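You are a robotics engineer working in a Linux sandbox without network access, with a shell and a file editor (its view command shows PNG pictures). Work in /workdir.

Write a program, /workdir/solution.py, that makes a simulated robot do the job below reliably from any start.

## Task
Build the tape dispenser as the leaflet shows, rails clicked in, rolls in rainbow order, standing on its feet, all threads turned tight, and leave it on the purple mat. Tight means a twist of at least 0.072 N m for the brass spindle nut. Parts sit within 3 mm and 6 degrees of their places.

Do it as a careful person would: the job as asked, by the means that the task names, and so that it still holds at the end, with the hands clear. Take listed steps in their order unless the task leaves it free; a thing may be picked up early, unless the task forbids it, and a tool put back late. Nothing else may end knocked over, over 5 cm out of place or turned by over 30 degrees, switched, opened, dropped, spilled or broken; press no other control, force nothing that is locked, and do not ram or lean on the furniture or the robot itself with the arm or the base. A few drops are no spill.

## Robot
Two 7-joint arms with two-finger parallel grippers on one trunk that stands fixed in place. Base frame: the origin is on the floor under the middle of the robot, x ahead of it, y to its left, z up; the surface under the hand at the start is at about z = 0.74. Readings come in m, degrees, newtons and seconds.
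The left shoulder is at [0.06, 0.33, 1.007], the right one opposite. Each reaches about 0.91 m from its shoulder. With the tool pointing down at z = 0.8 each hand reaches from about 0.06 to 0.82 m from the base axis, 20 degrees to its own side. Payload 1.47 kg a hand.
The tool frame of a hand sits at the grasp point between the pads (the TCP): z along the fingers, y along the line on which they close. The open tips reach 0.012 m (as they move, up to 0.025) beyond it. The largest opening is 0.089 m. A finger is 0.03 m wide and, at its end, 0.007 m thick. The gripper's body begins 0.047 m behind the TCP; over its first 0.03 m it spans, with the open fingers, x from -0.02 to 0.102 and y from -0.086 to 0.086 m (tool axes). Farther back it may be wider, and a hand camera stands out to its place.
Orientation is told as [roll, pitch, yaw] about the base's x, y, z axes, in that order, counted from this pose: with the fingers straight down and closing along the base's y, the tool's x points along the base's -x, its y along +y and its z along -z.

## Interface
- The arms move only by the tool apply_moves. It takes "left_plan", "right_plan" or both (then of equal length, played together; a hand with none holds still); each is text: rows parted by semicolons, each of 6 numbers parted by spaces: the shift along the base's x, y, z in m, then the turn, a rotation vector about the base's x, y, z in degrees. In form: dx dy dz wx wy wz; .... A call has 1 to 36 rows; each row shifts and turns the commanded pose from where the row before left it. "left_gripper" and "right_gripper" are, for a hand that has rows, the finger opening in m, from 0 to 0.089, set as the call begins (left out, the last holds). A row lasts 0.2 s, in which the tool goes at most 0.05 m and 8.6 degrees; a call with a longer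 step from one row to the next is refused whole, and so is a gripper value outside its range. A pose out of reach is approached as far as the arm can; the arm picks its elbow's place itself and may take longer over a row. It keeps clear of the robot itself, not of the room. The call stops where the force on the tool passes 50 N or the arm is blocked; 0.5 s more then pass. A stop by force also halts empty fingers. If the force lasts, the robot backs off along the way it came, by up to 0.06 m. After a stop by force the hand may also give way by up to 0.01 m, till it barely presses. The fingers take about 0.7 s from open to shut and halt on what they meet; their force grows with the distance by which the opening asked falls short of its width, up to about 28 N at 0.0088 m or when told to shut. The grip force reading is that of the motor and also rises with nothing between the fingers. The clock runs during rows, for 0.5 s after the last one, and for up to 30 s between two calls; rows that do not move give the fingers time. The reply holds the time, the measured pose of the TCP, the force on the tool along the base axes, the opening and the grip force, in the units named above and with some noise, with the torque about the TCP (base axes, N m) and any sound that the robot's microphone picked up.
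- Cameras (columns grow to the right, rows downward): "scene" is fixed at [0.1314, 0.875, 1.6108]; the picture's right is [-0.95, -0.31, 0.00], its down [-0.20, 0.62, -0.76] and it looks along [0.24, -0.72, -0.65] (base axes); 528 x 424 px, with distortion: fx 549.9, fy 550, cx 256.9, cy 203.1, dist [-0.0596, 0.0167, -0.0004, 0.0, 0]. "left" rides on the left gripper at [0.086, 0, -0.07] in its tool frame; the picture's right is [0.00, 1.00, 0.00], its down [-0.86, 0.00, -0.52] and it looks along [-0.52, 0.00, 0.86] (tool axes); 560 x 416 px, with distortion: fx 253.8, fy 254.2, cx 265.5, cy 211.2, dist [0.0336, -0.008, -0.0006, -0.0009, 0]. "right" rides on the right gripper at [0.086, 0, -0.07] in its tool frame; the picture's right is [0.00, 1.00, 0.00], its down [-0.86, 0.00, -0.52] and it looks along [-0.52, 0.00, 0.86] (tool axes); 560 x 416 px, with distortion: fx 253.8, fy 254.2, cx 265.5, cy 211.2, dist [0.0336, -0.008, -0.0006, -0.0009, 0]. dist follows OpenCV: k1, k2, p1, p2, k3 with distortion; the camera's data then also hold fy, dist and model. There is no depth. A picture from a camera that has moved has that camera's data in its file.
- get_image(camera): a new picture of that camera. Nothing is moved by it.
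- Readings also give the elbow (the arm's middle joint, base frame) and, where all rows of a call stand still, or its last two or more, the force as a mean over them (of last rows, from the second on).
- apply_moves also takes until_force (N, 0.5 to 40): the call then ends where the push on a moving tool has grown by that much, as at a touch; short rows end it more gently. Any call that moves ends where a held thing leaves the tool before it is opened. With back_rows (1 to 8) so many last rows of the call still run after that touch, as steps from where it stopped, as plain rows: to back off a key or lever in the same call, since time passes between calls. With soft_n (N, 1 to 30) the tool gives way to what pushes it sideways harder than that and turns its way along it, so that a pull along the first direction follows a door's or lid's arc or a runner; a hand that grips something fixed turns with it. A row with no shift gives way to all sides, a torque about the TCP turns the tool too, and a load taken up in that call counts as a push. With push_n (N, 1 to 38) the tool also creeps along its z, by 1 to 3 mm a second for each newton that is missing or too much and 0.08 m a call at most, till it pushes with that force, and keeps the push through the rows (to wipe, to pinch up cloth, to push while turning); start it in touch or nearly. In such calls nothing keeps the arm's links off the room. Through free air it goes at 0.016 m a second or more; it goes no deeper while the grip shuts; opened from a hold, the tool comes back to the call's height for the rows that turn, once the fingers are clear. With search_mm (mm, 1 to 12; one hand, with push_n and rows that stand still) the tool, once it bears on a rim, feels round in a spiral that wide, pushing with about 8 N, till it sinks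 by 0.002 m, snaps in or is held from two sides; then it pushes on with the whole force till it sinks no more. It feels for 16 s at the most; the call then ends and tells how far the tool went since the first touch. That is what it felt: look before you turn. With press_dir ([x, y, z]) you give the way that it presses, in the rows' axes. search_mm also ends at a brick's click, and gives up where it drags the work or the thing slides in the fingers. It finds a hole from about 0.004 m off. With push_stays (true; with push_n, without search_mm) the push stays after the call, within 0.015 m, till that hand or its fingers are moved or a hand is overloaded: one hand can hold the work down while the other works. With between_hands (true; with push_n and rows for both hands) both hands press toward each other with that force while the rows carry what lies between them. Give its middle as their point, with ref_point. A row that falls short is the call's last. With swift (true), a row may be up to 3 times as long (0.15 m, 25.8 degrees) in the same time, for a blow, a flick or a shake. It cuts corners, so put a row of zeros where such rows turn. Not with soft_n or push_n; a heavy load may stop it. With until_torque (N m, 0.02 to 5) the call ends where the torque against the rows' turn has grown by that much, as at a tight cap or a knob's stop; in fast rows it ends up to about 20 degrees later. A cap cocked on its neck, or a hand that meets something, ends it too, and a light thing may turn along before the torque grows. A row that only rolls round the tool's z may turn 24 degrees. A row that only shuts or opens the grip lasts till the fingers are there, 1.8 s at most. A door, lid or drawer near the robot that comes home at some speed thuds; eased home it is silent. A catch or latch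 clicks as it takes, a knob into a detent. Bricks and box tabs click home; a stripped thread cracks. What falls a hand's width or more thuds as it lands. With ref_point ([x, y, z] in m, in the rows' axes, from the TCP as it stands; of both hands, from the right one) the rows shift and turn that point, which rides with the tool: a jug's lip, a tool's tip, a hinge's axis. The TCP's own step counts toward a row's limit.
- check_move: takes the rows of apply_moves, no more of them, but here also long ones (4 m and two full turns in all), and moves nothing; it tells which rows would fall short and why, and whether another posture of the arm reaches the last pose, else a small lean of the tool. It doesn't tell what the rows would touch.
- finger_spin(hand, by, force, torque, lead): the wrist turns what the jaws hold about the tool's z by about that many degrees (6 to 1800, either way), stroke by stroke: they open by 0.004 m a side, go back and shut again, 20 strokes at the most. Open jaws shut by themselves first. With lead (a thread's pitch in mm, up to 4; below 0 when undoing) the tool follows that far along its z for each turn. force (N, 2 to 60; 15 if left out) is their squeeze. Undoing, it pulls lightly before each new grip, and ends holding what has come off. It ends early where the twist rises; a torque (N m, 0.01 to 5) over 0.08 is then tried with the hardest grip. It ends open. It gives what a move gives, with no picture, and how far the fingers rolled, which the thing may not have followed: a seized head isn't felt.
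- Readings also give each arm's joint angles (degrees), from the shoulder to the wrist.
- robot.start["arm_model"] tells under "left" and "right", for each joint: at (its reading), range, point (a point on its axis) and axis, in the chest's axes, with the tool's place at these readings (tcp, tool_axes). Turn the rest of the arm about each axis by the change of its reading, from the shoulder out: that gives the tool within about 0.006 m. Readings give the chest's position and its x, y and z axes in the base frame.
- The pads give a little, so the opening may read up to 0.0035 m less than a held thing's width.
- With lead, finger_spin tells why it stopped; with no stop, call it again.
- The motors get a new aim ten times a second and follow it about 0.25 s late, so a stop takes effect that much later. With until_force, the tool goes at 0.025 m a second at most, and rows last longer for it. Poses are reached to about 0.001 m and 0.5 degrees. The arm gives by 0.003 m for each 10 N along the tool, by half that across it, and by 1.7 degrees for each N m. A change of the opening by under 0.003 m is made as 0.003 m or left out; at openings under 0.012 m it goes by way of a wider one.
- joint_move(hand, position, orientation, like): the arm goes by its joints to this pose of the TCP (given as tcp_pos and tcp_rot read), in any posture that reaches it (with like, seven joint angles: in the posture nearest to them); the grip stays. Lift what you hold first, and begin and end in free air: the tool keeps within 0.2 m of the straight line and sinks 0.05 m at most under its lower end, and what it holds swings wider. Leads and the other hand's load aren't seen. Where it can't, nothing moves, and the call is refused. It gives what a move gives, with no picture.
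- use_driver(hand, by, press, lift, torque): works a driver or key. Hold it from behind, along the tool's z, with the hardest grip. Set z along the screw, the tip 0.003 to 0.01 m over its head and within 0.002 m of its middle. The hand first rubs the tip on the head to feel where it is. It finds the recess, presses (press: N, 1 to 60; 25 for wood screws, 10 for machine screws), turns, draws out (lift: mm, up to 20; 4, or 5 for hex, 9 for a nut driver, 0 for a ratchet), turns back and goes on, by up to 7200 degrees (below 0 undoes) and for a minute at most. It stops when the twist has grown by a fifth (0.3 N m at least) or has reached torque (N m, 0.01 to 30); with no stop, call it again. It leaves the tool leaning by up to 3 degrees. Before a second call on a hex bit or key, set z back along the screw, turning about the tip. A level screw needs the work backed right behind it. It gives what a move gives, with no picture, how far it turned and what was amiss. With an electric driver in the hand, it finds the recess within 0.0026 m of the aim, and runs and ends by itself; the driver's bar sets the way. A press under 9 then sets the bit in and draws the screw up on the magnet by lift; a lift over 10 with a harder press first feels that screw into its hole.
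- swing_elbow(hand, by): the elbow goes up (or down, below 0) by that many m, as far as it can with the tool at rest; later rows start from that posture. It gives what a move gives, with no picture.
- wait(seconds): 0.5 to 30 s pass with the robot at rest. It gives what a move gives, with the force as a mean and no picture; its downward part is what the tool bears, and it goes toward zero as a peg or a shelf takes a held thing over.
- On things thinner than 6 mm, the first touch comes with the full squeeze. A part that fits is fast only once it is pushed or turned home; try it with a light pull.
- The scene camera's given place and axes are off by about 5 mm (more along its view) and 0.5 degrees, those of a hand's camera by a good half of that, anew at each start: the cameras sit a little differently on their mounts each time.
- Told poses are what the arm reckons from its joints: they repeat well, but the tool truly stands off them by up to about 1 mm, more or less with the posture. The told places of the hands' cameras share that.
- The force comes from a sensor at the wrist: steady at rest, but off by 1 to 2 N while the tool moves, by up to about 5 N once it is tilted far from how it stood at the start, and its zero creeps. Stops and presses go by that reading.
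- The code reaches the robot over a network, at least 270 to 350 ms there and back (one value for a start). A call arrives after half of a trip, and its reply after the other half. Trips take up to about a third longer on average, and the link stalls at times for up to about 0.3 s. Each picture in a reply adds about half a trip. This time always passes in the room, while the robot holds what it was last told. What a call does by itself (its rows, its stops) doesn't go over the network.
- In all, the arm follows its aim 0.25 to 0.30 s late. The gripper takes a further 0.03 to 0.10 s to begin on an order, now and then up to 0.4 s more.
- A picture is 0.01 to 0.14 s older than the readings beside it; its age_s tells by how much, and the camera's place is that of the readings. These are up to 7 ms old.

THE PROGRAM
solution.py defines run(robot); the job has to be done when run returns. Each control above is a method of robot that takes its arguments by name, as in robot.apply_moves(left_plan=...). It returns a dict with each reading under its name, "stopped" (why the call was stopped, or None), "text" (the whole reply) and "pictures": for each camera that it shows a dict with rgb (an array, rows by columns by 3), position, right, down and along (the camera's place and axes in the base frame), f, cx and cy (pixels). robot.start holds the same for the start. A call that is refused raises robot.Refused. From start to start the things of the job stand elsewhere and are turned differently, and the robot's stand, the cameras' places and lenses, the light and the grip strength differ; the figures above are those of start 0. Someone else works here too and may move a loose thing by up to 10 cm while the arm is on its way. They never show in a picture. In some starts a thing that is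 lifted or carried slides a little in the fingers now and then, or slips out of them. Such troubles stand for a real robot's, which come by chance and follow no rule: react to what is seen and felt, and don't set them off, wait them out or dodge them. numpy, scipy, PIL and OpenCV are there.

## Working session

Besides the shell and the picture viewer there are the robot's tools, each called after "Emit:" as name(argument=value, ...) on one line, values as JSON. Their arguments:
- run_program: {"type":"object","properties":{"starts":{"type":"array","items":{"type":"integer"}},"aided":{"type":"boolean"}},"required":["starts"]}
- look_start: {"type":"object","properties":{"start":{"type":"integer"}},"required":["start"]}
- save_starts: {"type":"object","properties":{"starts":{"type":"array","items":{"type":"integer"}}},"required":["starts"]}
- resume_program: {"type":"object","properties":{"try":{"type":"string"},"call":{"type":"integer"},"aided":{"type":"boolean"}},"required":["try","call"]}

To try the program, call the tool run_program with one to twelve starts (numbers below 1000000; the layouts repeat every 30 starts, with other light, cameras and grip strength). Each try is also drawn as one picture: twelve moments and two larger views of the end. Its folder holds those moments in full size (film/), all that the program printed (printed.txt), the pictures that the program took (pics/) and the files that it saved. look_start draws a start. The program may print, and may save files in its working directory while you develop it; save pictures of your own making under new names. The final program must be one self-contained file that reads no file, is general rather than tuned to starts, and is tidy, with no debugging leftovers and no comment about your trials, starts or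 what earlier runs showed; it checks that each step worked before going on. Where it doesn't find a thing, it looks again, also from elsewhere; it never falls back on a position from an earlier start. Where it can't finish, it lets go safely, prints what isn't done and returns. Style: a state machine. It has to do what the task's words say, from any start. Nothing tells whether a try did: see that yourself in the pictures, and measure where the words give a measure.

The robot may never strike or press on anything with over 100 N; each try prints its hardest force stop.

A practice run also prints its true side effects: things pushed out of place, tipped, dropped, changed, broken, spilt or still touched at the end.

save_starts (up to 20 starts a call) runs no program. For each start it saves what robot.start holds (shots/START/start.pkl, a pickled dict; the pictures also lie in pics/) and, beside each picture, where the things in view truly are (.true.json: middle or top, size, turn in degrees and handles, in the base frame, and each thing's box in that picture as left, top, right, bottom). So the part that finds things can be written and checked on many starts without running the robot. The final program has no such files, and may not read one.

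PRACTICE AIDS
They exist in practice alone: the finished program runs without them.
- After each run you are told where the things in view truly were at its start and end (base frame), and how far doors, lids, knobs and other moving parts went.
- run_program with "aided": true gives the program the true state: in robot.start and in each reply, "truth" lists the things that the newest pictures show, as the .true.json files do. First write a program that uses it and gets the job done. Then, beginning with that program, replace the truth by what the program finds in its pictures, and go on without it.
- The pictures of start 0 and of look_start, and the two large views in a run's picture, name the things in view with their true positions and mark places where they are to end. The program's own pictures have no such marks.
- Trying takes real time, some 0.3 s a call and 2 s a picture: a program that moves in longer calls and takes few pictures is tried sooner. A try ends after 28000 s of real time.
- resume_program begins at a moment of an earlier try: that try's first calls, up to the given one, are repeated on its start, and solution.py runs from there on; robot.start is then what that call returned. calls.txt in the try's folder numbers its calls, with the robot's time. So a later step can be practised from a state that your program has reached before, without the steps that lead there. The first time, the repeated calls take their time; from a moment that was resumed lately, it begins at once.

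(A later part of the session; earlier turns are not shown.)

```bash
cd /workdir && head -24 runs/004_start0/printed.txt | cut -c1-600; python3 - <<'E'
import pickle
for s in range(30):
    d=pickle.load(open(f'shots/{s}/start.pkl','rb'))
    print(s,d['left_joint angles'],d['right_joint angles'])
E
```

```text
go left [0.4  0.35 1.05] -> [0.4012, 0.3493, 1.0514] [0.0, 0.0, 0.0] F [0.0, 0.2, 0.0] T [-0.03, -0.01, 0.0] w 0.0888 0.0 None t 2.9 []
right hand would fall short: row 1 (row 1: the arm would meet the robot's body; short by 0.0 m and 6.0 degrees; another posture of the arm reaches the last pose)
every row is in reach
{'stopped': None, 'text': 'right hand would fall short: row 1 (row 1: joint 1 at its end (1 is at the shoulder); short by 0.186 m and 0.0 degrees; no clear posture reaches the last pose from here)', 'right hand would fall short': 'row 1 (row 1: joint 1 at its end (1 is at the shoulder); short by 0.186 m and 0.0 degrees; no clear posture reaches the last pose from here)', 'pictures': {}}
go right [ 0.432 -0.179  0.93 ] -> [0.432, -0.1793, 0.9303] [-0.4, 0.1, -19.9] F [0.2, 0.3, -0.1] T [-0.04, 0.01, 0.0] w 0.0888 0.1 None t 5.7 []
[66.5, -14.0, -42.4, 134.0, -11.4, 57.3, -128.8]
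go right [ 0.432 -0.179  0.93 ] -> [0.4315, -0.1786, 0.93] [0.2, 0.2, 39.8] F [-0.2, -0.1, 0.0] T [0.01, -0.02, 0.0] w 0.0888 0.0 None t 8.6 []
[94.1, -27.7, -66.0, 133.0, -28.4, 62.4, -174.9]
go right [ 0.432 -0.179  0.93 ] -> [0.4308, -0.1781, 0.9305] [0.5, -0.2, 77.3] F [-0.2, -0.6, -0.1] T [0.08, -0.04, 0.0] w 0.0888 0.1 None t 11.3 []
[145.4, -115.8, -45.3, 125.8, -87.8, 140.0, -175.6]
go right [ 0.432 -0.179  0.93 ] -> [0.4294, -0.1795, 0.9312] [0.7, -0.5, 77.2] F [-0.2, -0.1, 0.2] T [0.02, -0.03, -0.01] w 0.0888 0.0 None t 12.8 []
[145.1, -116.0, -45.2, 126.0, -87.4, 139.8, -175.4]
go right [ 0.389 -0.36   0.93 ] -> [0.4285, -0.1795, 0.931] [0.6, -0.5, 77.3] F [0.1, -0.2, -0.1] T [0.02, 0.01, 0.0] w 0.0888 0.0 None t 14.3 []
[145.1, -116.0, -45.2, 126.2, -87.2, 139.8, -175.3]
go right [ 0.389 -0.36   0.82 ] -> [0.4268, -0.1818, 0.9309] [0.7, -0.1, 77.5] F [0.4, 0.1, 0.1] T [-0.04, 0.05, 0.0] w 0.0888 0.0 None t 15.9 []
[144.8, -115.9, -45.3, 126.4, -86.8, 140.1, -175.3]
go right [ 0.389 -0.36   0.82 ] -> [0.3895, -0.3593, 0.8194] [-0.1, 0.1, 40.0] F [0.0, 0.0, 0.1] T [-0.01, 0.02, -0.01] w 0.0888 0.0 None t 19.2 []
[85.6, -109.3, -74.9, 148.2, -87.9, 114.4, -168.4]
go right [ 0.389 -0.36   0.82 ] -> [0.3877, -0.3599, 0.8205] [0.0, -0.1, -20.1] F [-0.2, 0.1, 0.2] T [-0.02, -0.03, 0.0] w 0.0888 0.0 None t 22.9 []
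[81.4, -94.7, -77.6, 148.8, -81.8, 100.5, -109.5]
go right [ 0.404 -0.477  0.8  ] -> [0.404, -0.4775, 0.7998] [0.1, 0.1, 0.4] F [0.1, 0.4, 0.4] T [-0.05, 0.01, 0.0] w 0.0888 0.0 None t 24.8 []
[70.4, -97.5, -81.3, 140.7, -87.8, 101.3, -149.6]
go right [ 0.404 -0.477  0.8  ] -> [0.4044, -0.4771, 0.7997] [0.0, 0.0, 26.1] F [-0.1, 0.0, 0.0] T [-0.01, 0.0, -0.01] w 0.0888 0.1 None t 27.0 []
[70.6, -98.3, -81.1, 140.8, -88.3, 102.1, -175.2]
0 [27.3, -6.4, 1.9, 110.5, 0.2, 75.9, -150.8] [60.6, -39.0, -38.4, 126.1, -23.1, 86.6, -149.7]
1 [27.7, -4.5, 2.9, 109.3, 0.2, 75.2, -149.5] [64.2, -41.4, -48.4, 129.2, -29.9, 82.2, -151.6]
2 [40.2, -11.8, -13.2, 116.9, -2.8, 74.6, -151.9] [60.2, -23.7, -21.9, 119.1, -8.7, 83.1, -138.9]
3 [48.5, -15.7, -10.2, 117.4, -2.8, 78.0, -140.8] [104.0, -24.5, -79.6, 113.1, -25.4, 73.3, -146.8]
4 [-85.8, -28.7, 68.1, 112.7, 27.0, 80.0, 154.6] [26.3, -4.5, 4.2, 109.2, 0.3, 75.4, -149.7]
5 [34.6, -29.0, -16.1, 124.3, -7.7, 83.8, -158.7] [82.4, -24.8, -50.6, 123.5, -19.7, 73.8, -139.8]
6 [47.7, -11.4, -19.3, 112.8, -3.8, 78.0, -150.4] [79.9, -35.0, -44.4, 116.6, -23.6, 90.0, -138.9]
7 [38.9, -17.5, -14.6, 119.0, -4.4, 77.9, -154.1] [77.5, -35.5, -43.8, 119.8, -23.7, 87.7, -139.4]
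8 [65.5, -28.3, -36.9, 121.2, -16.7, 82.3, -145.6] [83.3, -19.0, -51.7, 122.4, -15.7, 70.4, -141.4]
9 [61.5, -29.6, -23.8, 122.1, -11.5, 85.5, -138.4] [42.7, -7.8, -13.3, 112.9, -1.9, 74.7, -149.9]
10 [25.1, 5.6, 13.1, 97.9, -1.3, 76.7, -141.5] [-66.2, -39.0, 40.2, 120.1, 24.0, 91.5, 147.8]
11 [47.9, -11.3, -19.4, 112.4, -3.9, 78.3, -150.3] [65.6, -25.2, -38.1, 125.4, -15.7, 75.5, -145.7]
12 [61.5, -28.6, -23.6, 121.7, -11.1, 84.9, -138.5] [82.7, -23.4, -51.5, 124.6, -19.1, 71.5, -140.1]
13 [46.4, -8.9, -18.0, 120.6, -3.0, 67.9, -150.3] [89.2, -39.7, -64.0, 123.9, -36.1, 78.7, -140.1]
14 [40.4, -11.2, -13.0, 115.9, -2.6, 75.0, -151.6] [83.7, -26.1, -49.0, 116.0, -19.6, 82.1, -139.2]
15 [39.8, -13.3, -1.7, 111.1, -0.4, 82.2, -141.8] [-74.0, -18.1, 53.3, 122.9, 15.5, 68.8, 152.2]
16 [52.2, -16.5, -25.5, 121.9, -7.4, 73.2, -150.1] [65.8, -23.6, -38.7, 126.8, -15.3, 72.8, -145.7]
17 [42.2, -14.4, -4.3, 114.9, -1.1, 79.4, -141.7] [74.0, -43.7, -41.0, 124.0, -27.0, 91.5, -139.1]
18 [24.8, -2.6, 7.1, 107.6, 0.3, 74.9, -148.2] [90.5, -39.0, -61.3, 122.8, -33.7, 80.2, -138.0]
19 [22.8, -0.5, 4.7, 110.3, 0.1, 70.1, -152.6] [64.2, -32.0, -37.2, 126.3, -19.0, 80.6, -145.4]
20 [36.9, -24.8, -16.9, 129.4, -7.3, 74.7, -156.5] [83.4, -17.1, -50.3, 116.4, -13.7, 75.1, -141.9]
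21 [52.2, -16.5, -25.0, 118.0, -7.1, 77.1, -150.2] [64.7, -30.3, -36.3, 121.8, -17.5, 83.6, -145.8]
22 [25.5, 1.1, 8.9, 107.8, -0.2, 71.1, -145.5] [64.1, -33.3, -36.6, 124.8, -19.2, 83.3, -145.5]
23 [6.9, 2.3, 5.3, 110.9, -0.2, 66.7, -167.6] [90.3, -39.4, -49.7, 116.1, -29.0, 91.7, -133.0]
24 [61.1, -24.1, -22.5, 118.7, -9.1, 83.9, -138.6] [80.9, -29.5, -50.0, 126.6, -23.0, 74.6, -138.7]
25 [37.6, -20.6, -14.8, 118.4, -5.2, 81.6, -155.5] [47.4, -19.7, -10.9, 119.8, -3.7, 79.6, -142.3]
26 [30.2, -3.4, 0.5, 116.7, 0.0, 66.7, -149.4] [83.8, -40.8, -51.8, 114.9, -31.1, 92.9, -141.9]
27 [43.6, -20.1, -7.9, 117.8, -2.8, 82.2, -143.6] [79.2, -35.7, -59.8, 126.8, -31.4, 75.4, -146.4]
28 [39.7, -13.0, -13.6, 120.8, -3.2, 71.8, -152.5] [-62.2, 35.0, 87.3, 100.9, -35.7, 79.5, -148.0]
29 [61.4, -27.5, -23.3, 120.6, -10.7, 85.1, -138.6] [99.1, -39.0, -58.5, 108.6, -32.6, 93.7, -135.0]
```

View /workdir/runs/004_start0/film.png

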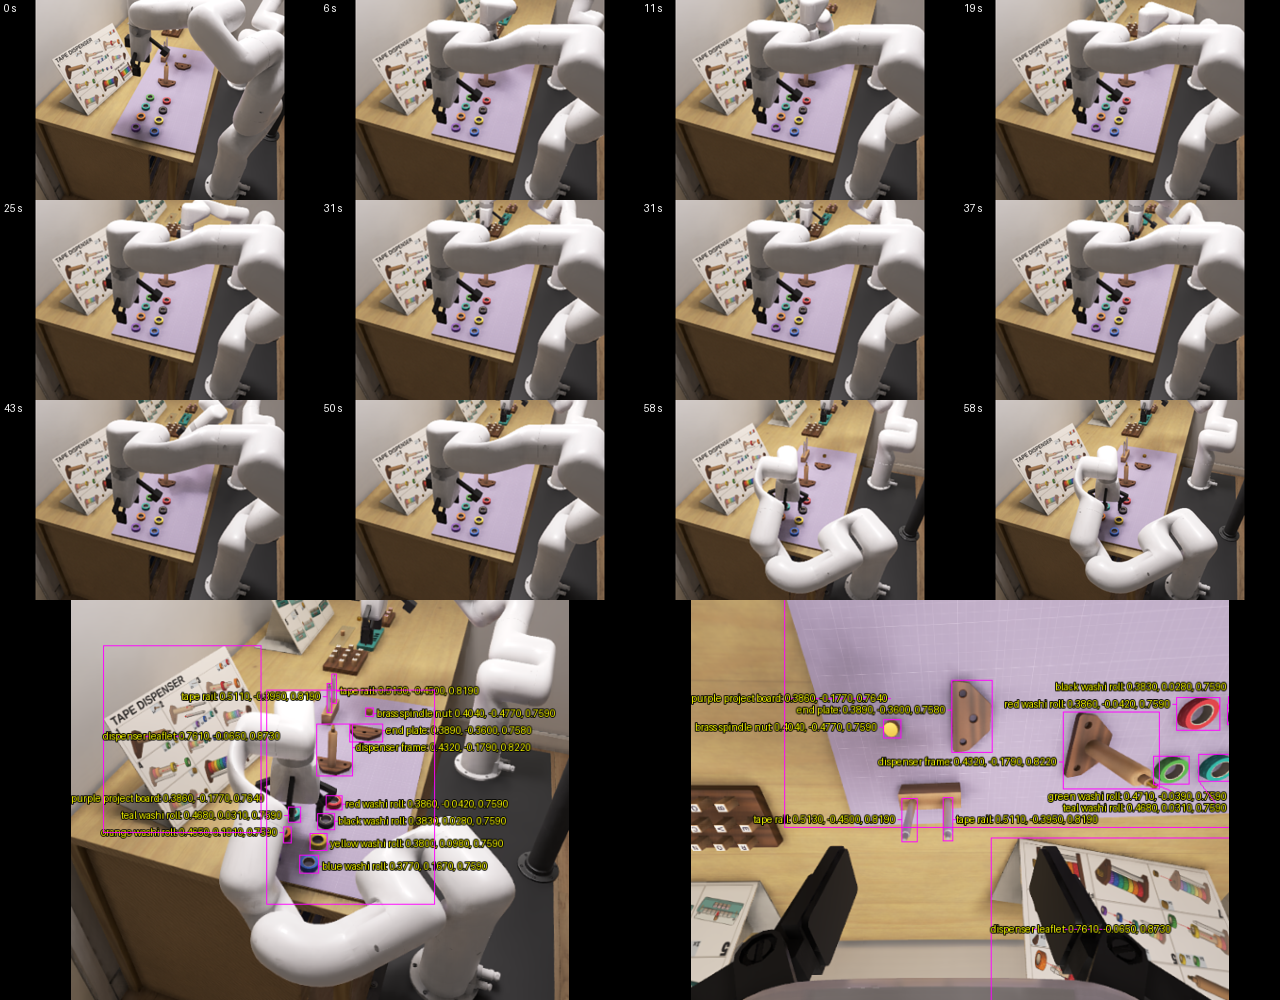

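```bash
cd /workdir && cat > dev/kin.py <<'E'
import numpy as np
import cv2
from scipy.spatial.transform import Rotation

EX, EY, EZ = np.eye(3)
TOOL_DOWN = np.diag([-1.0, 1.0, -1.0])


def vec(*v):
    return np.array(v, float)


def unit(v):
    return v / (np.linalg.norm(v, axis=-1, keepdims=True) + 1e-12)


def turn(rotvec):
    """Rotation matrix of a rotation vector in radians."""
    return cv2.Rodrigues(np.asarray(rotvec, float))[0]


def rotvec_of(R):
    return Rotation.from_matrix(R).as_rotvec()


def rot_z(deg):
    return turn(EZ * np.radians(deg))


def wrap(deg, period=360.0):
    return (deg + period / 2) % period - period / 2


def tool_axes(yaw, lean=0.0):
    """Tool turned by yaw, its fingers leaning towards the camera's side by lean."""
    return rot_z(yaw) @ TOOL_DOWN @ turn(EY * np.radians(lean))


class Kinematics:
    """One arm's joint chain, from the model that the robot tells."""

    def __init__(self, model, chest, side):
        self.at = np.array(model["at"])
        self.limits = np.array(model["range"])
        self.points = np.array(model["point"]) + chest
        self.axes = unit(np.array(model["axis"]))
        self.tcp = np.array(model["tcp"]) + chest
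        self.tool = Rotation.from_matrix(np.array(model["tool_axes"]).T).as_matrix()
        self.side = side
        self.shoulder = self.points[0]

    def forward(self, q):
        R, t = np.eye(3), np.zeros(3)
        points, axes = [], []
        for a, p, d in zip(self.axes, self.points, np.radians(q - self.at)):
            points.append(R @ p + t)
            axes.append(R @ a)
            step = turn(a * d)
            t = t + R @ (p - step @ p)
            R = R @ step
        return R @ self.tcp + t, R @ self.tool, np.array(points), np.array(axes)

    def solve(self, p, R, seed, swivel=0.0):
        """Joint angles for a pose with joint 3 held at swivel, or None."""
        q = np.array(seed, float)
        q[2] = swivel
        free = [0, 1, 3, 4, 5, 6]
        for _ in range(60):
            tp, tR, points, axes = self.forward(q)
            err = np.r_[p - tp, 0.3 * rotvec_of(R @ tR.T)]
            if np.linalg.norm(err) < 2e-4:
                q[6] = wrap(q[6])
                return q
            J = np.hstack([np.cross(axes, tp - points), 0.3 * axes])[free].T
            dq = np.degrees(np.linalg.solve(J.T @ J + 1e-4 * np.eye(6), J.T @ err))
            q[free] += dq * min(1.0, 25.0 / np.abs(dq).max())
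            q[3] = np.clip(q[3], 25.0, 180.0) if False else q[3]
        return None
E
python3 - <<'E'
import sys; sys.path.insert(0,'dev')
from kin import *
import pickle,glob
s=pickle.load(open('shots/0/start.pkl','rb'))
K={h:Kinematics(s['arm_model'][h],np.array(s['chest position']),1 if h=='left' else -1) for h in ('left','right')}
for f in sorted(glob.glob('runs/004_start0/r*.pkl'))[::3]:
    r=pickle.load(open(f,'rb'))
    for h in K:
        p,R,_,_=K[h].forward(np.array(r[h+'_joint angles']))
        Rr=Rotation.from_euler('xyz',r[h+'_tcp_rot'],degrees=True).as_matrix()@TOOL_DOWN
        print(h,np.round((p-r[h+'_tcp_pos'])*1000,1),np.round(np.degrees(rotvec_of(R@Rr.T)),2),end=' | ')
    print()
np.set_printoptions(precision=3,suppress=True)
for h in K:
    print(K[h].forward(np.zeros(7)))
for d in np.arange(0.25,0.75,0.05):
  print(round(d,2),[K['right'].solve(vec(0.06+d,-0.33,z),tool_axes(-180),vec(0,0,0,110,0,70,0)) for z in (0.78,0.95)])
E
```

```text
left [ 0.   0.4 -0.4] [ 0.04 -0.    0.04] | right [ 0.3 -0.3  0.1] [ 0.03  0.   -0.06] | 
left [ 0.   0.2 -0.3] [0.04 0.1  0.04] | right [ 0.3  0.1 -0.2] [ 0.01 -0.01 -0.05] | 
left [ 0.3  0.5 -0.1] [ 0.04 -0.    0.14] | right [0.2 0.1 0.1] [-0.04  0.03  0.05] | 
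left [ 0.   0.3 -0.3] [0.04 0.1  0.04] | right [-0.5  0.  -0.1] [0.05 0.1  0.05] | 
left [-0.1  0.3 -0.2] [0.04 0.1  0.04] | right [-0.1 -0.1  0.4] [-0.05 -0.05  0.  ] | 
left [0.1 0.1 0. ] [ 0.02 -0.01  0.05] | right [-0.  -0.3  0.4] [-0.1  -0.01  0.03] | 
(array([-0.041,  0.33 ,  1.889]), array([[-1.,  0., -0.],
       [-0., -1.,  0.],
       [-0.,  0.,  1.]]), array([[ 0.06 ,  0.33 ,  1.007],
       [ 0.06 ,  0.33 ,  1.007],
       [ 0.06 ,  0.33 ,  1.3  ],
       [ 0.113,  0.33 ,  1.3  ],
       [ 0.035,  0.33 ,  1.643],
       [ 0.035,  0.33 ,  1.643],
       [-0.041,  0.33 ,  1.74 ]]), array([[ 0.,  0., -1.],
       [ 0.,  1.,  0.],
       [ 0.,  0., -1.],
       [ 0.,  1., -0.],
       [ 0., -0., -1.],
       [ 0.,  1., -0.],
       [ 0., -0., -1.]]))
(array([-0.041, -0.33 ,  1.889]), array([[-1., -0.,  0.],
       [ 0., -1., -0.],
       [ 0., -0.,  1.]]), array([[ 0.06 , -0.33 ,  1.007],
       [ 0.06 , -0.33 ,  1.007],
       [ 0.06 , -0.33 ,  1.3  ],
       [ 0.113, -0.33 ,  1.3  ],
       [ 0.035, -0.33 ,  1.643],
       [ 0.035, -0.33 ,  1.643],
       [-0.041, -0.33 ,  1.74 ]]), array([[ 0.,  0.,  1.],
       [ 0.,  1.,  0.],
       [-0.,  0.,  1.],
       [ 0.,  1., -0.],
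       [ 0.,  0.,  1.],
       [-0.,  1., -0.],
       [ 0., -0.,  1.]]))
0.25 [array([  0.015, -18.857,   0.   , 173.043,   0.006,  25.809,   0.015]), array([  0.013, -45.771,   0.   , 157.09 ,   0.004,  68.676,   0.015])]
0.3 [array([  0.013,  -8.385,   0.   , 163.453,   0.004,  24.927,   0.013]), array([  0.011, -33.355,   0.   , 149.937,   0.003,  63.413,   0.014])]
0.35 [array([  0.011,   0.151,   0.   , 153.677,   0.003,  26.167,   0.013]), array([  0.01 , -22.236,   0.   , 141.771,   0.003,  60.46 ,   0.013])]
0.4 [array([  0.009,   7.803,   0.   , 143.572,   0.001,  28.621,   0.013]), array([  0.009, -12.149,   0.   , 132.788,   0.002,  59.353,   0.013])]
0.45 [array([  0.008,  15.068,   0.   , 132.996,   0.   ,  31.927,   0.013]), array([  0.008,  -2.636,   0.   , 122.869,   0.001,  59.762,   0.013])]
0.5 [array([  0.007,  22.291,   0.   , 121.698,  -0.001,  36.003,   0.013]), array([  0.007,   6.623,   0.   , 111.885,   0.   ,  61.486,   0.013])]
0.55 [array([  0.007,  29.794,   0.   , 109.37 ,  -0.002,  40.827,   0.013]), array([ 0.007, 16.043,  0.   , 99.445, -0.   , 64.508,  0.013])]
0.6 [array([ 0.007, 38.003,  0.   , 95.378, -0.002, 46.615,  0.013]), array([ 0.007, 26.178,  0.   , 84.782, -0.001, 69.035,  0.013])]
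0.65 [array([ 0.007, 47.548,  0.   , 78.592, -0.003, 53.855,  0.013]), array([ 0.007, 38.323,  0.   , 65.679, -0.002, 75.993,  0.013])]
0.7 [array([ 0.007, 60.816,  0.   , 54.669, -0.003, 64.509,  0.013]), None]
```

```bash
cd /workdir && cat > dev/lib1.py <<'E'
import pickle
class B:
    def __init__(s,robot):
        s.r=robot; s.last=robot.start; s.k=0
        try: s.model=robot.start['arm_model']
        except KeyError: s.model=ARM_MODEL
        s.K={h:Kinematics(s.model[h],np.array(robot.start['chest position']),1 if h=='left' else -1) for h in ('left','right')}
    def pose(s,h): return np.array(s.last[h+'_tcp_pos']),Rotation.from_euler('xyz',s.last[h+'_tcp_rot'],degrees=True).as_matrix()@TOOL_DOWN
    def show(s,h,tag=''):
        L=s.last
        extra=[l for l in L['text'].split('\n') if not l.startswith(('left_','right_','chest','time',"left joints","right joints"))]
        print(tag,h,L[h+'_tcp_pos'],L[h+'_tcp_rot'],'F',L[h+'_wrist_force'],'T',L[h+'_torque'],'w',L[h+'_width'],L[h+'_grip_force'],L['stopped'],'t',L['time'],extra)
    def jm(s,h,p,R):
        p=np.array(p,float); k=s.K[h]
        head=np.degrees(np.arctan2(*(p-k.shoulder)[1::-1]))
        q=k.solve(p,R,vec(-k.side*head,10,0,120,0,50,0))
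        rpy=Rotation.from_matrix(R@TOOL_DOWN).as_euler('xyz',degrees=True)
        s.last=s.r.joint_move(hand=h,position=list(map(float,p)),orientation=list(map(float,rpy)),like=list(map(float,q)))
        s.show(h,'jm %s'%np.round(p,4)); print('     q',np.round(q,1),s.last[h+'_joint angles'])
    def rows(s,h,rows,grip=None,tag='rows',**kw):
        a={h+'_plan':';'.join(' '.join('%.6f'%v for v in r) for r in rows)}
        if grip is not None: a[h+'_gripper']=grip
        a.update(kw)
        s.last=s.r.apply_moves(**a)
        s.show(h,tag)
        return s.last
    def go(s,h,p,R=None,grip=None,step=0.04,astep=8,still=0,**kw):
        p0,Ra=s.pose(h)
        if R is None: R=Ra
        d=np.array(p)-p0; w=np.degrees(rotvec_of(R@Ra.T))
        n=int(max(1,np.ceil(np.linalg.norm(d)/step),np.ceil(np.linalg.norm(w)/astep)))
        return s.rows(h,[np.r_[d,w]/n]*n+[np.zeros(6)]*still,grip,'go %s'%np.round(p,4),**kw)
    def grip(s,h,w,n=4): return s.rows(h,[np.zeros(6)]*n,w,'grip %.4f'%w)
    def pic(s,c,name=None):
        r=s.r.get_image(camera=c)
        p=r['pictures'][c]
        if name is None: name='v%02d'%s.k; s.k+=1
        pickle.dump(dict(pic=p,cam=c,last={k:v for k,v in s.last.items() if k!='pictures'},truth=r.get('truth'),other={k:v for k,v in r.items() if k!='pictures'}),open(name+'.pkl','wb'))
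        print('pic',name)
        return p
E
cat > dev/e3.py <<'E'
def run(robot):
    b=B(robot)
    Z=np.zeros(6)
    b.jm('left',[0.30,0.42,1.0],tool_axes(180))
    b.jm('right',[0.432,-0.179,0.95],tool_axes(180))
    b.rows('right',[Z]); b.rows('right',[Z]*3)
    for i in range(4): b.rows('right',[vec(0.0005,0,0,0,0,0)],tag='+x.5')
    for i in range(4): b.rows('right',[vec(-0.0005,0,0,0,0,0)],tag='-x.5')
    for i in range(3): b.rows('right',[vec(0,0.0005,0,0,0,0)],tag='+y.5')
    for i in range(3): b.rows('right',[vec(0,-0.0005,0,0,0,0)],tag='-y.5')
    for i in range(3): b.rows('right',[vec(0,0,0,0,0.2,0)],tag='+p.2')
    for i in range(3): b.rows('right',[vec(0,0,0,0,-0.2,0)],tag='-p.2')
    def shot(p,yaw,lean=0,c='right',j=False):
        (b.jm if j else b.go)(c,p,tool_axes(yaw,lean))
        b.rows(c,[Z]*2)
        b.pic(c)
    for yaw in (0,-60,-120,-180,-240,-300): shot([0.432,-0.179,0.92],yaw,j=yaw==0)
    b.go('right',[0.389,-0.36,0.93],tool_axes(-270))
    for yaw in (-270,-180,-90,-20): shot([0.389,-0.36,0.80],yaw)
    shot([0.404,-0.477,0.79],-90)
    shot([0.404,-0.477,0.79],-150)
    b.go('right',[0.404,-0.477,0.93],tool_axes(-90))
    for yaw in (-40,-90,-180,-270): shot([0.512,-0.42,0.92],yaw)
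    b.go('right',[0.43,-0.42,0.95],tool_axes(-180))
    shot([0.42,-0.42,0.86],-40,-25,j=True)
    b.go('right',[0.40,-0.42,0.97],tool_axes(-40))
    b.go('right',[0.40,-0.179,0.97],tool_axes(0))
    shot([0.385,-0.179,0.93],0,-20)
    b.go('right',[0.40,-0.179,0.97],tool_axes(0))
    b.jm('right',[0.30,-0.42,1.0],tool_axes(180))
    for yaw in (90,180,270,360): shot([0.43,0.10,0.82],yaw,c='left',j=yaw==90)
    for w in (0.06,0.04,0.02,0.01,0.0):
        b.grip('left',w,6); b.pic('left')
E
cat dev/kin.py dev/lib1.py dev/e3.py > solution.py
```

```text
(no output)
```

Emit:
run_program(starts=[0], aided=true)

```text
start 0: the program ran to its end; ended at 161 s after 107 calls; force stops 0; side effects: none; picture: runs/005_start0/film.png
truly, at the start (base frame, m): purple mat top [0.386, -0.177, 0.752], turned -88.0 degrees; dispenser frame middle [0.432, -0.179, 0.822], turned -88.0 degrees; red washi roll middle [0.386, -0.042, 0.759], turned 92.0 degrees; orange washi roll middle [0.465, 0.101, 0.759], turned 92.0 degrees; yellow washi roll middle [0.38, 0.098, 0.759], turned 92.0 degrees; green washi roll middle [0.471, -0.039, 0.759], turned 92.0 degrees; teal washi roll middle [0.468, 0.031, 0.759], turned 92.0 degrees; blue washi roll middle [0.377, 0.167, 0.759], turned 92.0 degrees; purple washi roll middle [0.462, 0.171, 0.759], turned 92.0 degrees; end plate middle [0.389, -0.36, 0.758], turned -88.0 degrees; tape rail middle [0.511, -0.395, 0.819], turned 92.0 degrees; tape rail middle [0.513, -0.45, 0.819], turned 92.0 degrees; brass spindle nut middle [0.404, -0.477, 0.759], turned 92.0 degrees; black washi roll middle [0.383, 0.028, 0.759], turned 92.0 degrees; purple project board middle [0.386, -0.177, 0.764], turned -88.0 degrees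; dispenser leaflet middle [0.761, -0.065, 0.873], turned -102.0 degrees
truly, at the end (base frame, m): purple mat top [0.386, -0.177, 0.752], turned -88.0 degrees; dispenser frame middle [0.432, -0.179, 0.822], turned -88.0 degrees; red washi roll middle [0.386, -0.042, 0.759], turned 92.0 degrees; orange washi roll middle [0.465, 0.101, 0.759], turned 92.0 degrees; yellow washi roll middle [0.38, 0.098, 0.759], turned 92.0 degrees; green washi roll middle [0.471, -0.039, 0.759], turned 92.0 degrees; teal washi roll middle [0.468, 0.031, 0.759], turned 92.0 degrees; blue washi roll middle [0.377, 0.167, 0.759], turned 92.0 degrees; purple washi roll middle [0.462, 0.171, 0.759], turned 92.0 degrees; end plate middle [0.389, -0.36, 0.758], turned -88.0 degrees; tape rail middle [0.511, -0.395, 0.819], turned 92.0 degrees; tape rail middle [0.513, -0.45, 0.819], turned 92.0 degrees; brass spindle nut middle [0.404, -0.477, 0.759], turned 92.0 degrees; black washi roll middle [0.383, 0.028, 0.759], turned 92.0 degrees; purple project board middle [0.386, -0.177, 0.764], turned -88.0 degrees; dispenser leaflet middle [0.761, -0.065, 0.873], turned -102.0 degrees
]
go [ 0.385 -0.179  0.93 ] right [0.3855, -0.1792, 0.9302] [0.3, -20.0, 0.0] F [0.5, 0.1, 0.4] T [0.0, 0.07, -0.02] w 0.0888 0.1 None t 120.7 []
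rows right [0.3856, -0.1799, 0.9305] [0.3, -20.0, -0.1] F [0.0, -0.2, 0.2] T [0.04, 0.0, 0.01] w 0.0888 0.1 None t 121.9 []
pic v17
go [ 0.4   -0.179  0.97 ] right [0.4005, -0.1786, 0.9699] [0.1, 0.0, 0.1] F [-0.2, -0.4, -0.2] T [0.04, -0.04, -0.01] w 0.0888 0.0 None t 124.0 []
jm [ 0.3  -0.42  1.  ] right [0.2998, -0.4201, 0.9996] [-0.3, 0.2, 179.7] F [0.3, 0.1, 0.2] T [-0.02, 0.04, -0.01] w 0.0888 0.0 None t 127.7 []
     q [-20.6 -45.2   0.  148.6   0.   76.6 -20.5] [-20.1, -45.3, -0.6, 148.7, -0.1, 76.5, -20.2]
jm [0.43 0.1  0.82] left [0.4294, 0.0998, 0.8191] [0.0, -0.1, 89.9] F [-0.4, 0.4, 0.0] T [-0.07, -0.05, 0.0] w 0.0888 0.0 None t 129.8 []
     q [ 31.9   7.3   0.  135.1   0.   37.6 -58.1] [24.9, 7.4, 7.1, 135.2, -1.7, 37.5, -56.8]
rows left [0.4298, 0.0996, 0.8197] [-0.2, 0.0, 90.1] F [-0.2, 0.5, 0.0] T [-0.07, -0.03, 0.0] w 0.0888 0.0 None t 131.0 []
pic v18
go [0.43 0.1  0.82] left [0.43, 0.0998, 0.8199] [0.0, 0.0, 179.9] F [-0.4, 0.8, -0.2] T [-0.11, -0.06, 0.01] w 0.0888 0.0 None t 134.8 []
rows left [0.43, 0.0999, 0.8198] [0.0, 0.0, 179.8] F [-0.2, 0.7, -0.1] T [-0.1, -0.02, 0.0] w 0.0888 0.1 None t 136.0 []
pic v19
go [0.43 0.1  0.82] left [0.4302, 0.1001, 0.8199] [0.1, 0.0, -89.9] F [-0.3, 0.2, -0.4] T [-0.04, -0.05, 0.0] w 0.0888 0.2 None t 139.7 []
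rows left [0.4302, 0.1, 0.82] [0.1, 0.0, -90.0] F [-0.2, 0.4, -0.4] T [-0.06, -0.03, 0.01] w 0.0888 0.1 None t 141.0 []
pic v20
go [0.43 0.1  0.82] left [0.4301, 0.0995, 0.8199] [0.1, 0.0, 0.1] F [0.1, 0.0, -0.2] T [0.0, 0.0, 0.01] w 0.0888 0.2 None t 144.9 []
rows left [0.4301, 0.0995, 0.82] [0.0, 0.0, 0.1] F [-0.3, 0.6, -0.4] T [-0.09, -0.04, 0.0] w 0.0888 0.1 None t 146.1 []
pic v21
grip 0.0600 left [0.4301, 0.0996, 0.82] [0.0, 0.0, 0.1] F [-0.1, 0.6, -0.1] T [-0.09, -0.01, 0.01] w 0.06 0.0 None t 149.1 []
pic v22
grip 0.0400 left [0.4301, 0.0996, 0.82] [0.0, 0.0, 0.1] F [-0.4, 0.4, -0.1] T [-0.06, -0.05, 0.0] w 0.0401 0.1 None t 151.8 []
pic v23
grip 0.0200 left [0.4301, 0.0996, 0.82] [0.0, 0.0, 0.1] F [-0.3, 0.5, -0.2] T [-0.07, -0.04, 0.01] w 0.0199 0.1 None t 154.8 []
pic v24
grip 0.0100 left [0.4301, 0.0996, 0.82] [0.0, 0.0, 0.1] F [-0.3, 0.4, -0.1] T [-0.05, -0.05, 0.01] w 0.0101 0.0 None t 157.5 []
pic v25
grip 0.0000 left [0.4301, 0.0996, 0.82] [0.0, 0.0, 0.1] F [-0.4, 0.5, -0.4] T [-0.06, -0.05, 0.01] w 0.0 22.9 None t 160.2 []
pic v26
```

```bash
cd /workdir && head -60 runs/005_start0/printed.txt | sed 's/ F .* None//' | cut -c1-170; python3 - <<'E'
import cv2,pickle,numpy as np
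ims=[pickle.load(open('runs/005_start0/v%02d.pkl'%i,'rb'))['pic']['rgb'][:,:,::-1] for i in (0,2,3,4,6,7,8,10,13,14,16,17)]
cv2.imwrite('/tmp/a.png',np.vstack([np.hstack(ims[i*3:i*3+3]) for i in range(4)]))
E
```

```text
jm [0.3  0.42 1.  ] left [0.3001, 0.4198, 1.0002] [0.1, 0.1, -179.8] t 3.4 []
     q [-20.6 -45.2   0.  148.6   0.   76.6 -20.6] [-19.8, -45.2, -0.7, 148.6, -0.3, 76.5, -20.0]
jm [ 0.432 -0.179  0.95 ] right [0.4325, -0.1794, 0.9504] [0.0, 0.2, 179.9] t 7.8 []
     q [ 22.1 -11.8   0.  132.5   0.   59.4  22.1] [23.3, -11.9, -1.2, 132.5, -0.4, 59.2, 22.5]
rows right [0.4323, -0.1793, 0.9506] [0.0, 0.2, 180.0] t 8.9 []
rows right [0.4323, -0.1793, 0.9506] [0.0, 0.2, 180.0] t 10.3 []
+x.5 right [0.4323, -0.1793, 0.9506] [0.0, 0.2, 180.0] t 11.3 []
+x.5 right [0.4334, -0.1789, 0.9506] [0.0, 0.2, 180.0] t 12.4 []
+x.5 right [0.4334, -0.1789, 0.9505] [0.0, 0.2, 180.0] t 13.4 []
+x.5 right [0.4334, -0.1789, 0.9506] [0.0, 0.2, 180.0] t 14.5 []
-x.5 right [0.4334, -0.1789, 0.9506] [0.0, 0.2, 180.0] t 15.5 []
-x.5 right [0.4334, -0.1789, 0.9506] [0.0, 0.2, 180.0] t 16.5 []
-x.5 right [0.4324, -0.1791, 0.9505] [0.0, 0.2, 180.0] t 17.6 []
-x.5 right [0.4324, -0.1791, 0.9506] [0.0, 0.2, 180.0] t 18.6 []
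+y.5 right [0.432, -0.1781, 0.9505] [0.0, 0.2, 180.0] t 19.7 []
+y.5 right [0.432, -0.1783, 0.9504] [0.0, 0.2, 180.0] t 20.7 []
+y.5 right [0.4317, -0.1774, 0.9505] [0.0, 0.2, 180.0] t 21.8 []
-y.5 right [0.4322, -0.1784, 0.9506] [0.0, 0.2, 179.9] t 22.8 []
-y.5 right [0.4321, -0.1783, 0.9506] [0.0, 0.2, 180.0] t 23.9 []
-y.5 right [0.4322, -0.1793, 0.9505] [0.0, 0.2, 179.9] t 24.9 []
+p.2 right [0.4322, -0.1793, 0.9506] [0.2, -0.3, 179.9] t 26.0 []
+p.2 right [0.4322, -0.1792, 0.9505] [0.2, -0.3, 180.0] t 27.0 []
+p.2 right [0.4322, -0.1792, 0.9505] [0.2, -0.3, 180.0] t 28.0 []
-p.2 right [0.4322, -0.1792, 0.9505] [0.2, -0.3, 180.0] t 29.1 []
-p.2 right [0.4322, -0.1792, 0.9505] [0.2, -0.3, 180.0] t 30.2 []
-p.2 right [0.4322, -0.1792, 0.9505] [0.2, -0.3, 180.0] t 31.2 []
jm [ 0.432 -0.179  0.92 ] right [0.4321, -0.1788, 0.9196] [0.0, 0.3, -0.2] t 35.7 []
     q [  22.1   -9.7    0.   135.6   -0.    54.1 -157.9] [24.1, -9.5, -1.9, 135.3, -0.3, 54.4, -157.5]
rows right [0.4322, -0.1788, 0.9198] [0.0, 0.2, -0.3] t 37.0 []
pic v00
go [ 0.432 -0.179  0.92 ] right [0.4323, -0.1791, 0.9198] [0.0, 0.0, -59.9] t 39.9 []
rows right [0.4323, -0.179, 0.9198] [0.0, 0.0, -59.7] t 41.1 []
pic v01
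go [ 0.432 -0.179  0.92 ] right [0.4323, -0.1789, 0.9197] [0.0, -0.1, -120.2] t 44.1 []
rows right [0.4322, -0.1789, 0.9197] [0.0, -0.1, -120.0] t 45.3 []
pic v02
go [ 0.432 -0.179  0.92 ] right [0.4322, -0.1787, 0.9196] [-0.1, -0.1, 179.9] t 48.2 []
rows right [0.4323, -0.1792, 0.9195] [-0.1, -0.1, -180.0] t 49.5 []
pic v03
go [ 0.432 -0.179  0.92 ] right [0.4324, -0.1794, 0.9204] [-0.1, -0.1, 119.9] t 52.4 []
rows right [0.4323, -0.1791, 0.9204] [0.0, -0.1, 120.1] t 53.6 []
pic v04
go [ 0.432 -0.179  0.92 ] right [0.4321, -0.1791, 0.9201] [0.3, 0.1, 60.0] t 56.6 []
rows right [0.432, -0.179, 0.92] [0.3, 0.1, 60.1] t 57.8 []
pic v05
go [ 0.389 -0.36   0.93 ] right [0.389, -0.3601, 0.9299] [-0.1, -0.2, 89.8] t 60.1 []
go [ 0.389 -0.36   0.8  ] right [0.3887, -0.3602, 0.7998] [0.0, 0.1, 89.7] t 61.8 []
rows right [0.3888, -0.3602, 0.8002] [-0.2, 0.1, 89.7] t 63.0 []
pic v06
go [ 0.389 -0.36   0.8  ] right [0.3892, -0.3602, 0.7999] [0.1, 0.4, -179.8] t 66.8 []
rows right [0.3892, -0.3601, 0.7999] [0.1, 0.4, 180.0] t 68.0 []
pic v07
go [ 0.389 -0.36   0.8  ] right [0.3889, -0.3601, 0.7999] [0.2, 0.0, -89.6] t 71.7 []
rows right [0.389, -0.3602, 0.7999] [0.2, 0.0, -89.8] t 73.0 []
pic v08
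go [ 0.389 -0.36   0.8  ] right [0.3896, -0.3601, 0.8] [-0.1, -0.2, -19.7] t 76.1 []
rows right [0.3893, -0.36, 0.7999] [-0.1, -0.2, -19.9] t 77.4 []
pic v09
go [ 0.404 -0.477  0.79 ] right [0.4036, -0.4775, 0.79] [0.0, -0.1, -90.0] t 80.5 []
rows right [0.4034, -0.4769, 0.79] [0.0, -0.1, -90.0] t 81.8 []
```

View /tmp/a.png

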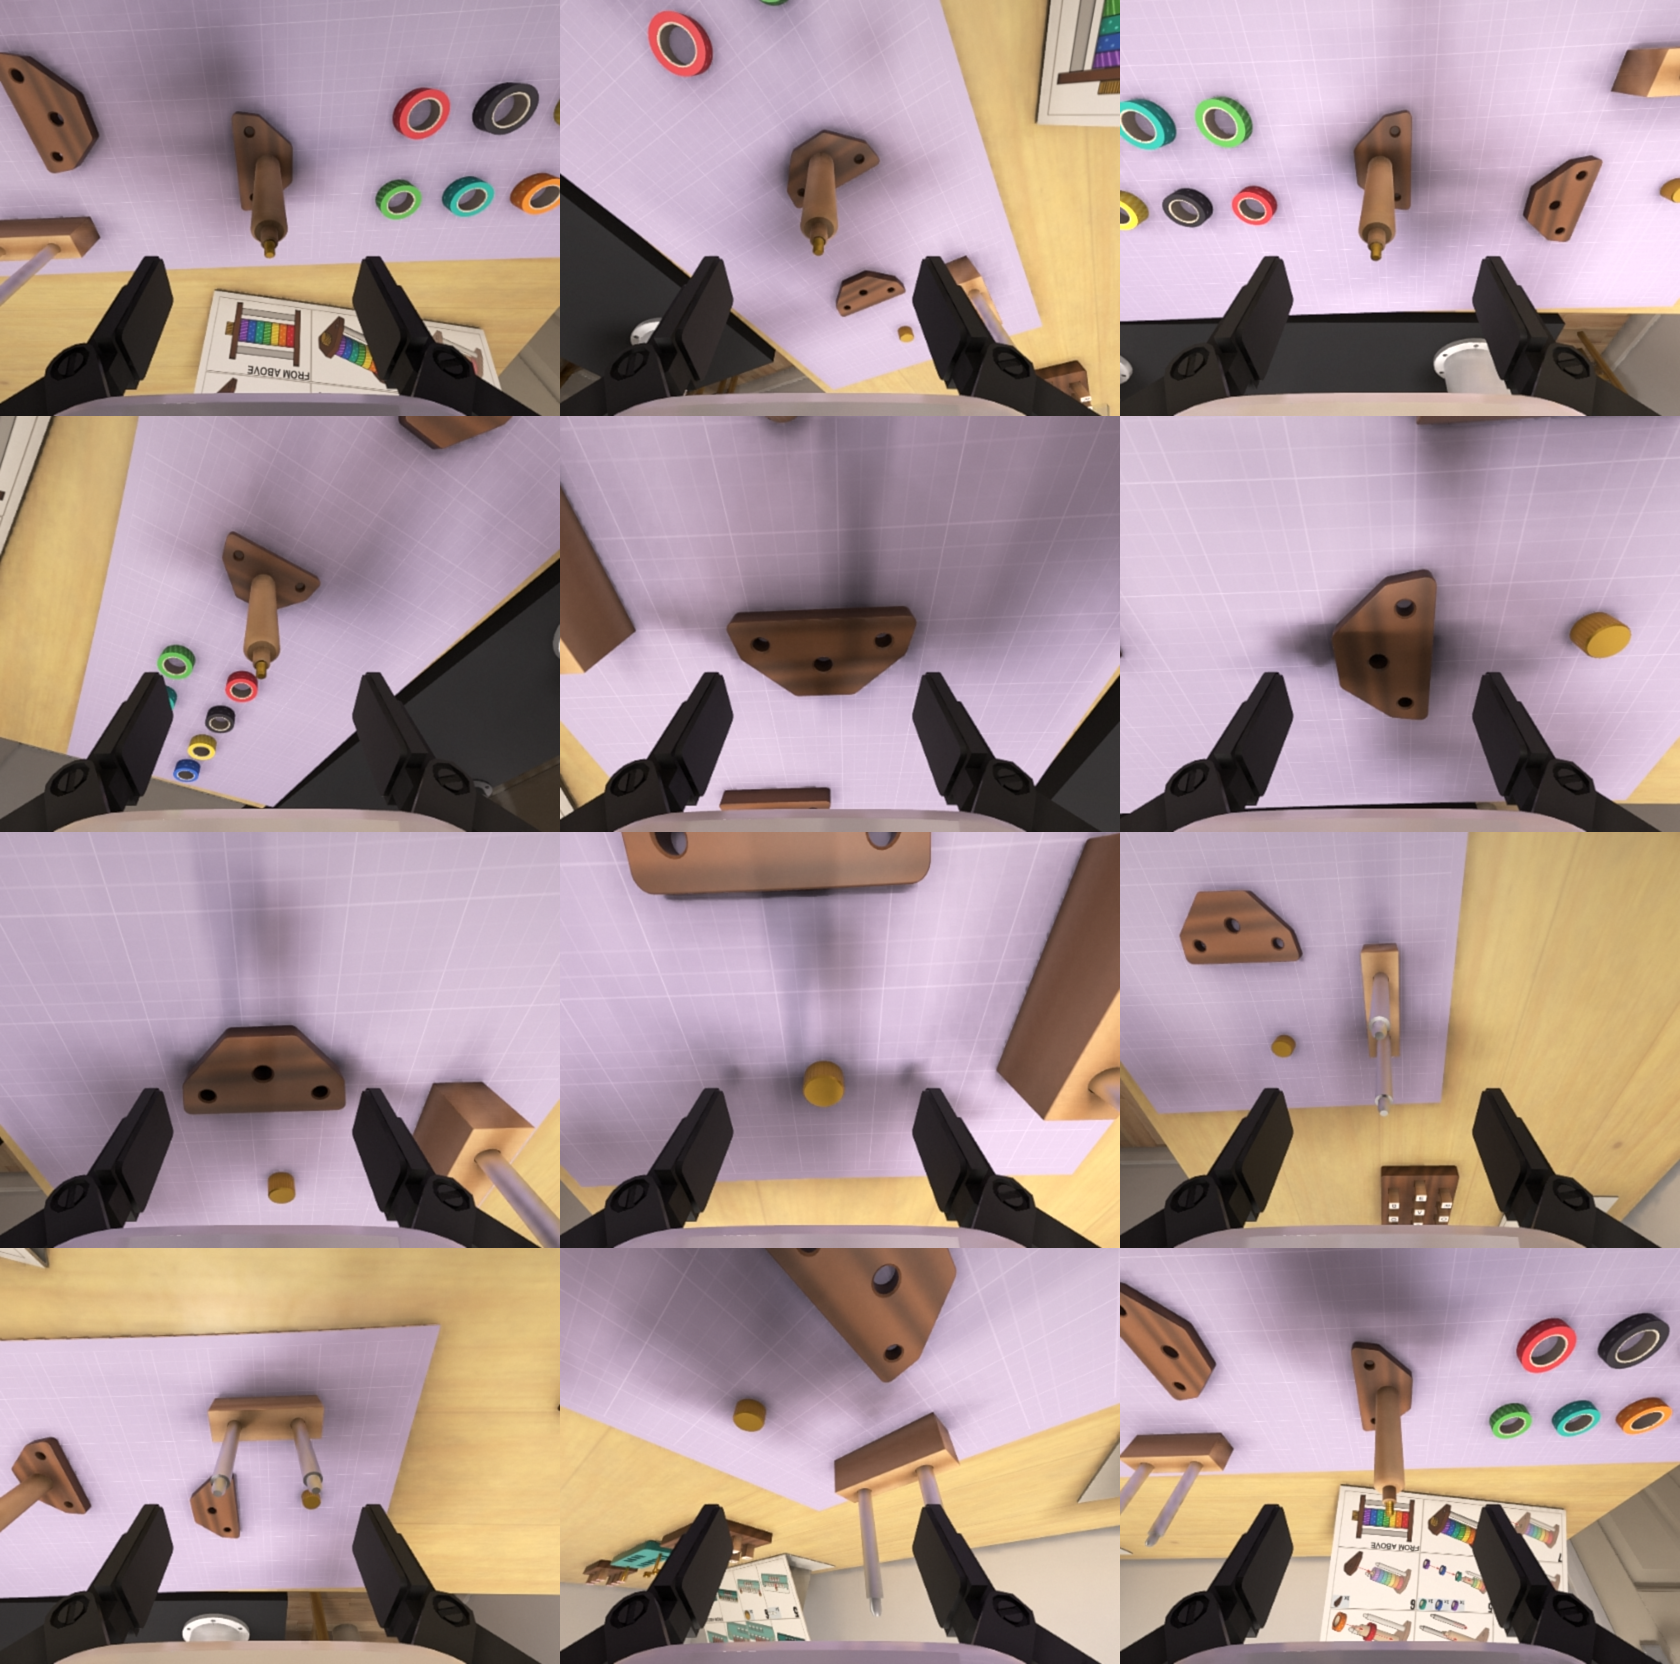

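```bash
cd /workdir && cat > dev/cam.py <<'E'


class View:
    """A picture with its camera: projects points and casts rays."""

    def __init__(self, picture, mount=None):
        self.rgb = picture["rgb"]
        self.size = vec(self.rgb.shape[1], self.rgb.shape[0])
        self.focal = vec(picture["f"], picture.get("fy", picture["f"]))
        self.centre = vec(picture["cx"], picture["cy"])
        self.dist = np.array(picture.get("dist", np.zeros(5)), float)
        axes = np.array([picture["right"], picture["down"], picture["along"]], float).T
        self.told_R = Rotation.from_matrix(axes).as_matrix()
        self.told_p = np.array(picture["position"], float)
        self.set_mount(np.zeros(6) if mount is None else mount)

    def set_mount(self, mount):
        """Apply the mount's error: a shift and a turn in the camera's own axes."""
        self.p = self.told_p + self.told_R @ mount[:3]
        self.R = self.told_R @ turn(mount[3:6])

    def project(self, points):
        c = (points - self.p) @ self.R
        z = np.maximum(c[..., 2], 1e-3)
        x, y = np.clip(c[..., 0] / z, -2, 2), np.clip(c[..., 1] / z, -2, 2)
        k1, k2, p1, p2, k3 = self.dist
        r2 = x * x + y * y
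        gain = 1 + r2 * (k1 + r2 * (k2 + r2 * k3))
        u = x * gain + 2 * p1 * x * y + p2 * (r2 + 2 * x * x)
        v = y * gain + p1 * (r2 + 2 * y * y) + 2 * p2 * x * y
        return np.stack([u, v], -1) * self.focal + self.centre

    def rays(self, pixels):
        K = np.array([[self.focal[0], 0, self.centre[0]], [0, self.focal[1], self.centre[1]], [0, 0, 1]])
        xy = cv2.undistortPoints(np.asarray(pixels, float).reshape(-1, 1, 2), K, self.dist).reshape(-1, 2)
        return unit(np.c_[xy, np.ones(len(xy))] @ self.R.T)

    def on_level(self, pixels, z):
        d = self.rays(pixels)
        return self.p + d * ((z - self.p[2]) / np.minimum(d[:, 2], -1e-3))[:, None]
E
cat > dev/dv.py <<'E'
import sys,pickle,glob,json
exec(open('/workdir/dev/kin.py').read()); exec(open('/workdir/dev/cam.py').read())
np.set_printoptions(precision=4,suppress=True,linewidth=160)
def load(run,i):
    d=pickle.load(open(f'/workdir/runs/{run}/v%02d.pkl'%i,'rb')); v=View(d['pic']); v.last=d['last']; v.cam=d['cam']; v.d=d; return v
def rect(v,c,z,half=0.06,res=0.0002):
    g=np.arange(-half,half,res); X,Y=np.meshgrid(g,g)
    P=np.stack([c[0]-Y,c[1]-X,np.full_like(X,z)],-1)
    uv=v.project(P).astype(np.float32)
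    im=cv2.remap(v.rgb,uv[...,0],uv[...,1],cv2.INTER_CUBIC)[:,:,::-1].copy()
    n=len(g)
    for k in np.arange(-half,half+1e-6,0.01):
        j=int(round((k+half)/res))
        for l in np.arange(-half,half+1e-6,0.01):
            cv2.circle(im,(j,int(round((l+half)/res))),2 if abs(k)+abs(l)>1e-6 else 4,(0,255,0),-1)
    return im
E
python3 - <<'E'
exec(open('/workdir/dev/dv.py').read())
ims=[rect(load('005_start0',i),(0.389,-0.36),0.764) for i in (6,7,8)]
def crop(v,P,h=40,s=7.5):
    u=np.round(v.project(np.array(P))).astype(int)
    im=cv2.copyMakeBorder(v.rgb,h,h,h,h,0)[u[1]:u[1]+2*h,u[0]:u[0]+2*h,::-1]
    return cv2.resize(im,None,fx=s,fy=s,interpolation=cv2.INTER_CUBIC)
ims2=[crop(load('005_start0',17),(0.432,-0.177,0.875)),crop(load('005_start0',16),(0.513,-0.45,0.872)),crop(load('005_start0',14),(0.511,-0.395,0.872))]
cv2.imwrite('/tmp/a.png',np.vstack([np.hstack(ims),np.hstack(ims2)]))
E
```

```text
(no output)
```

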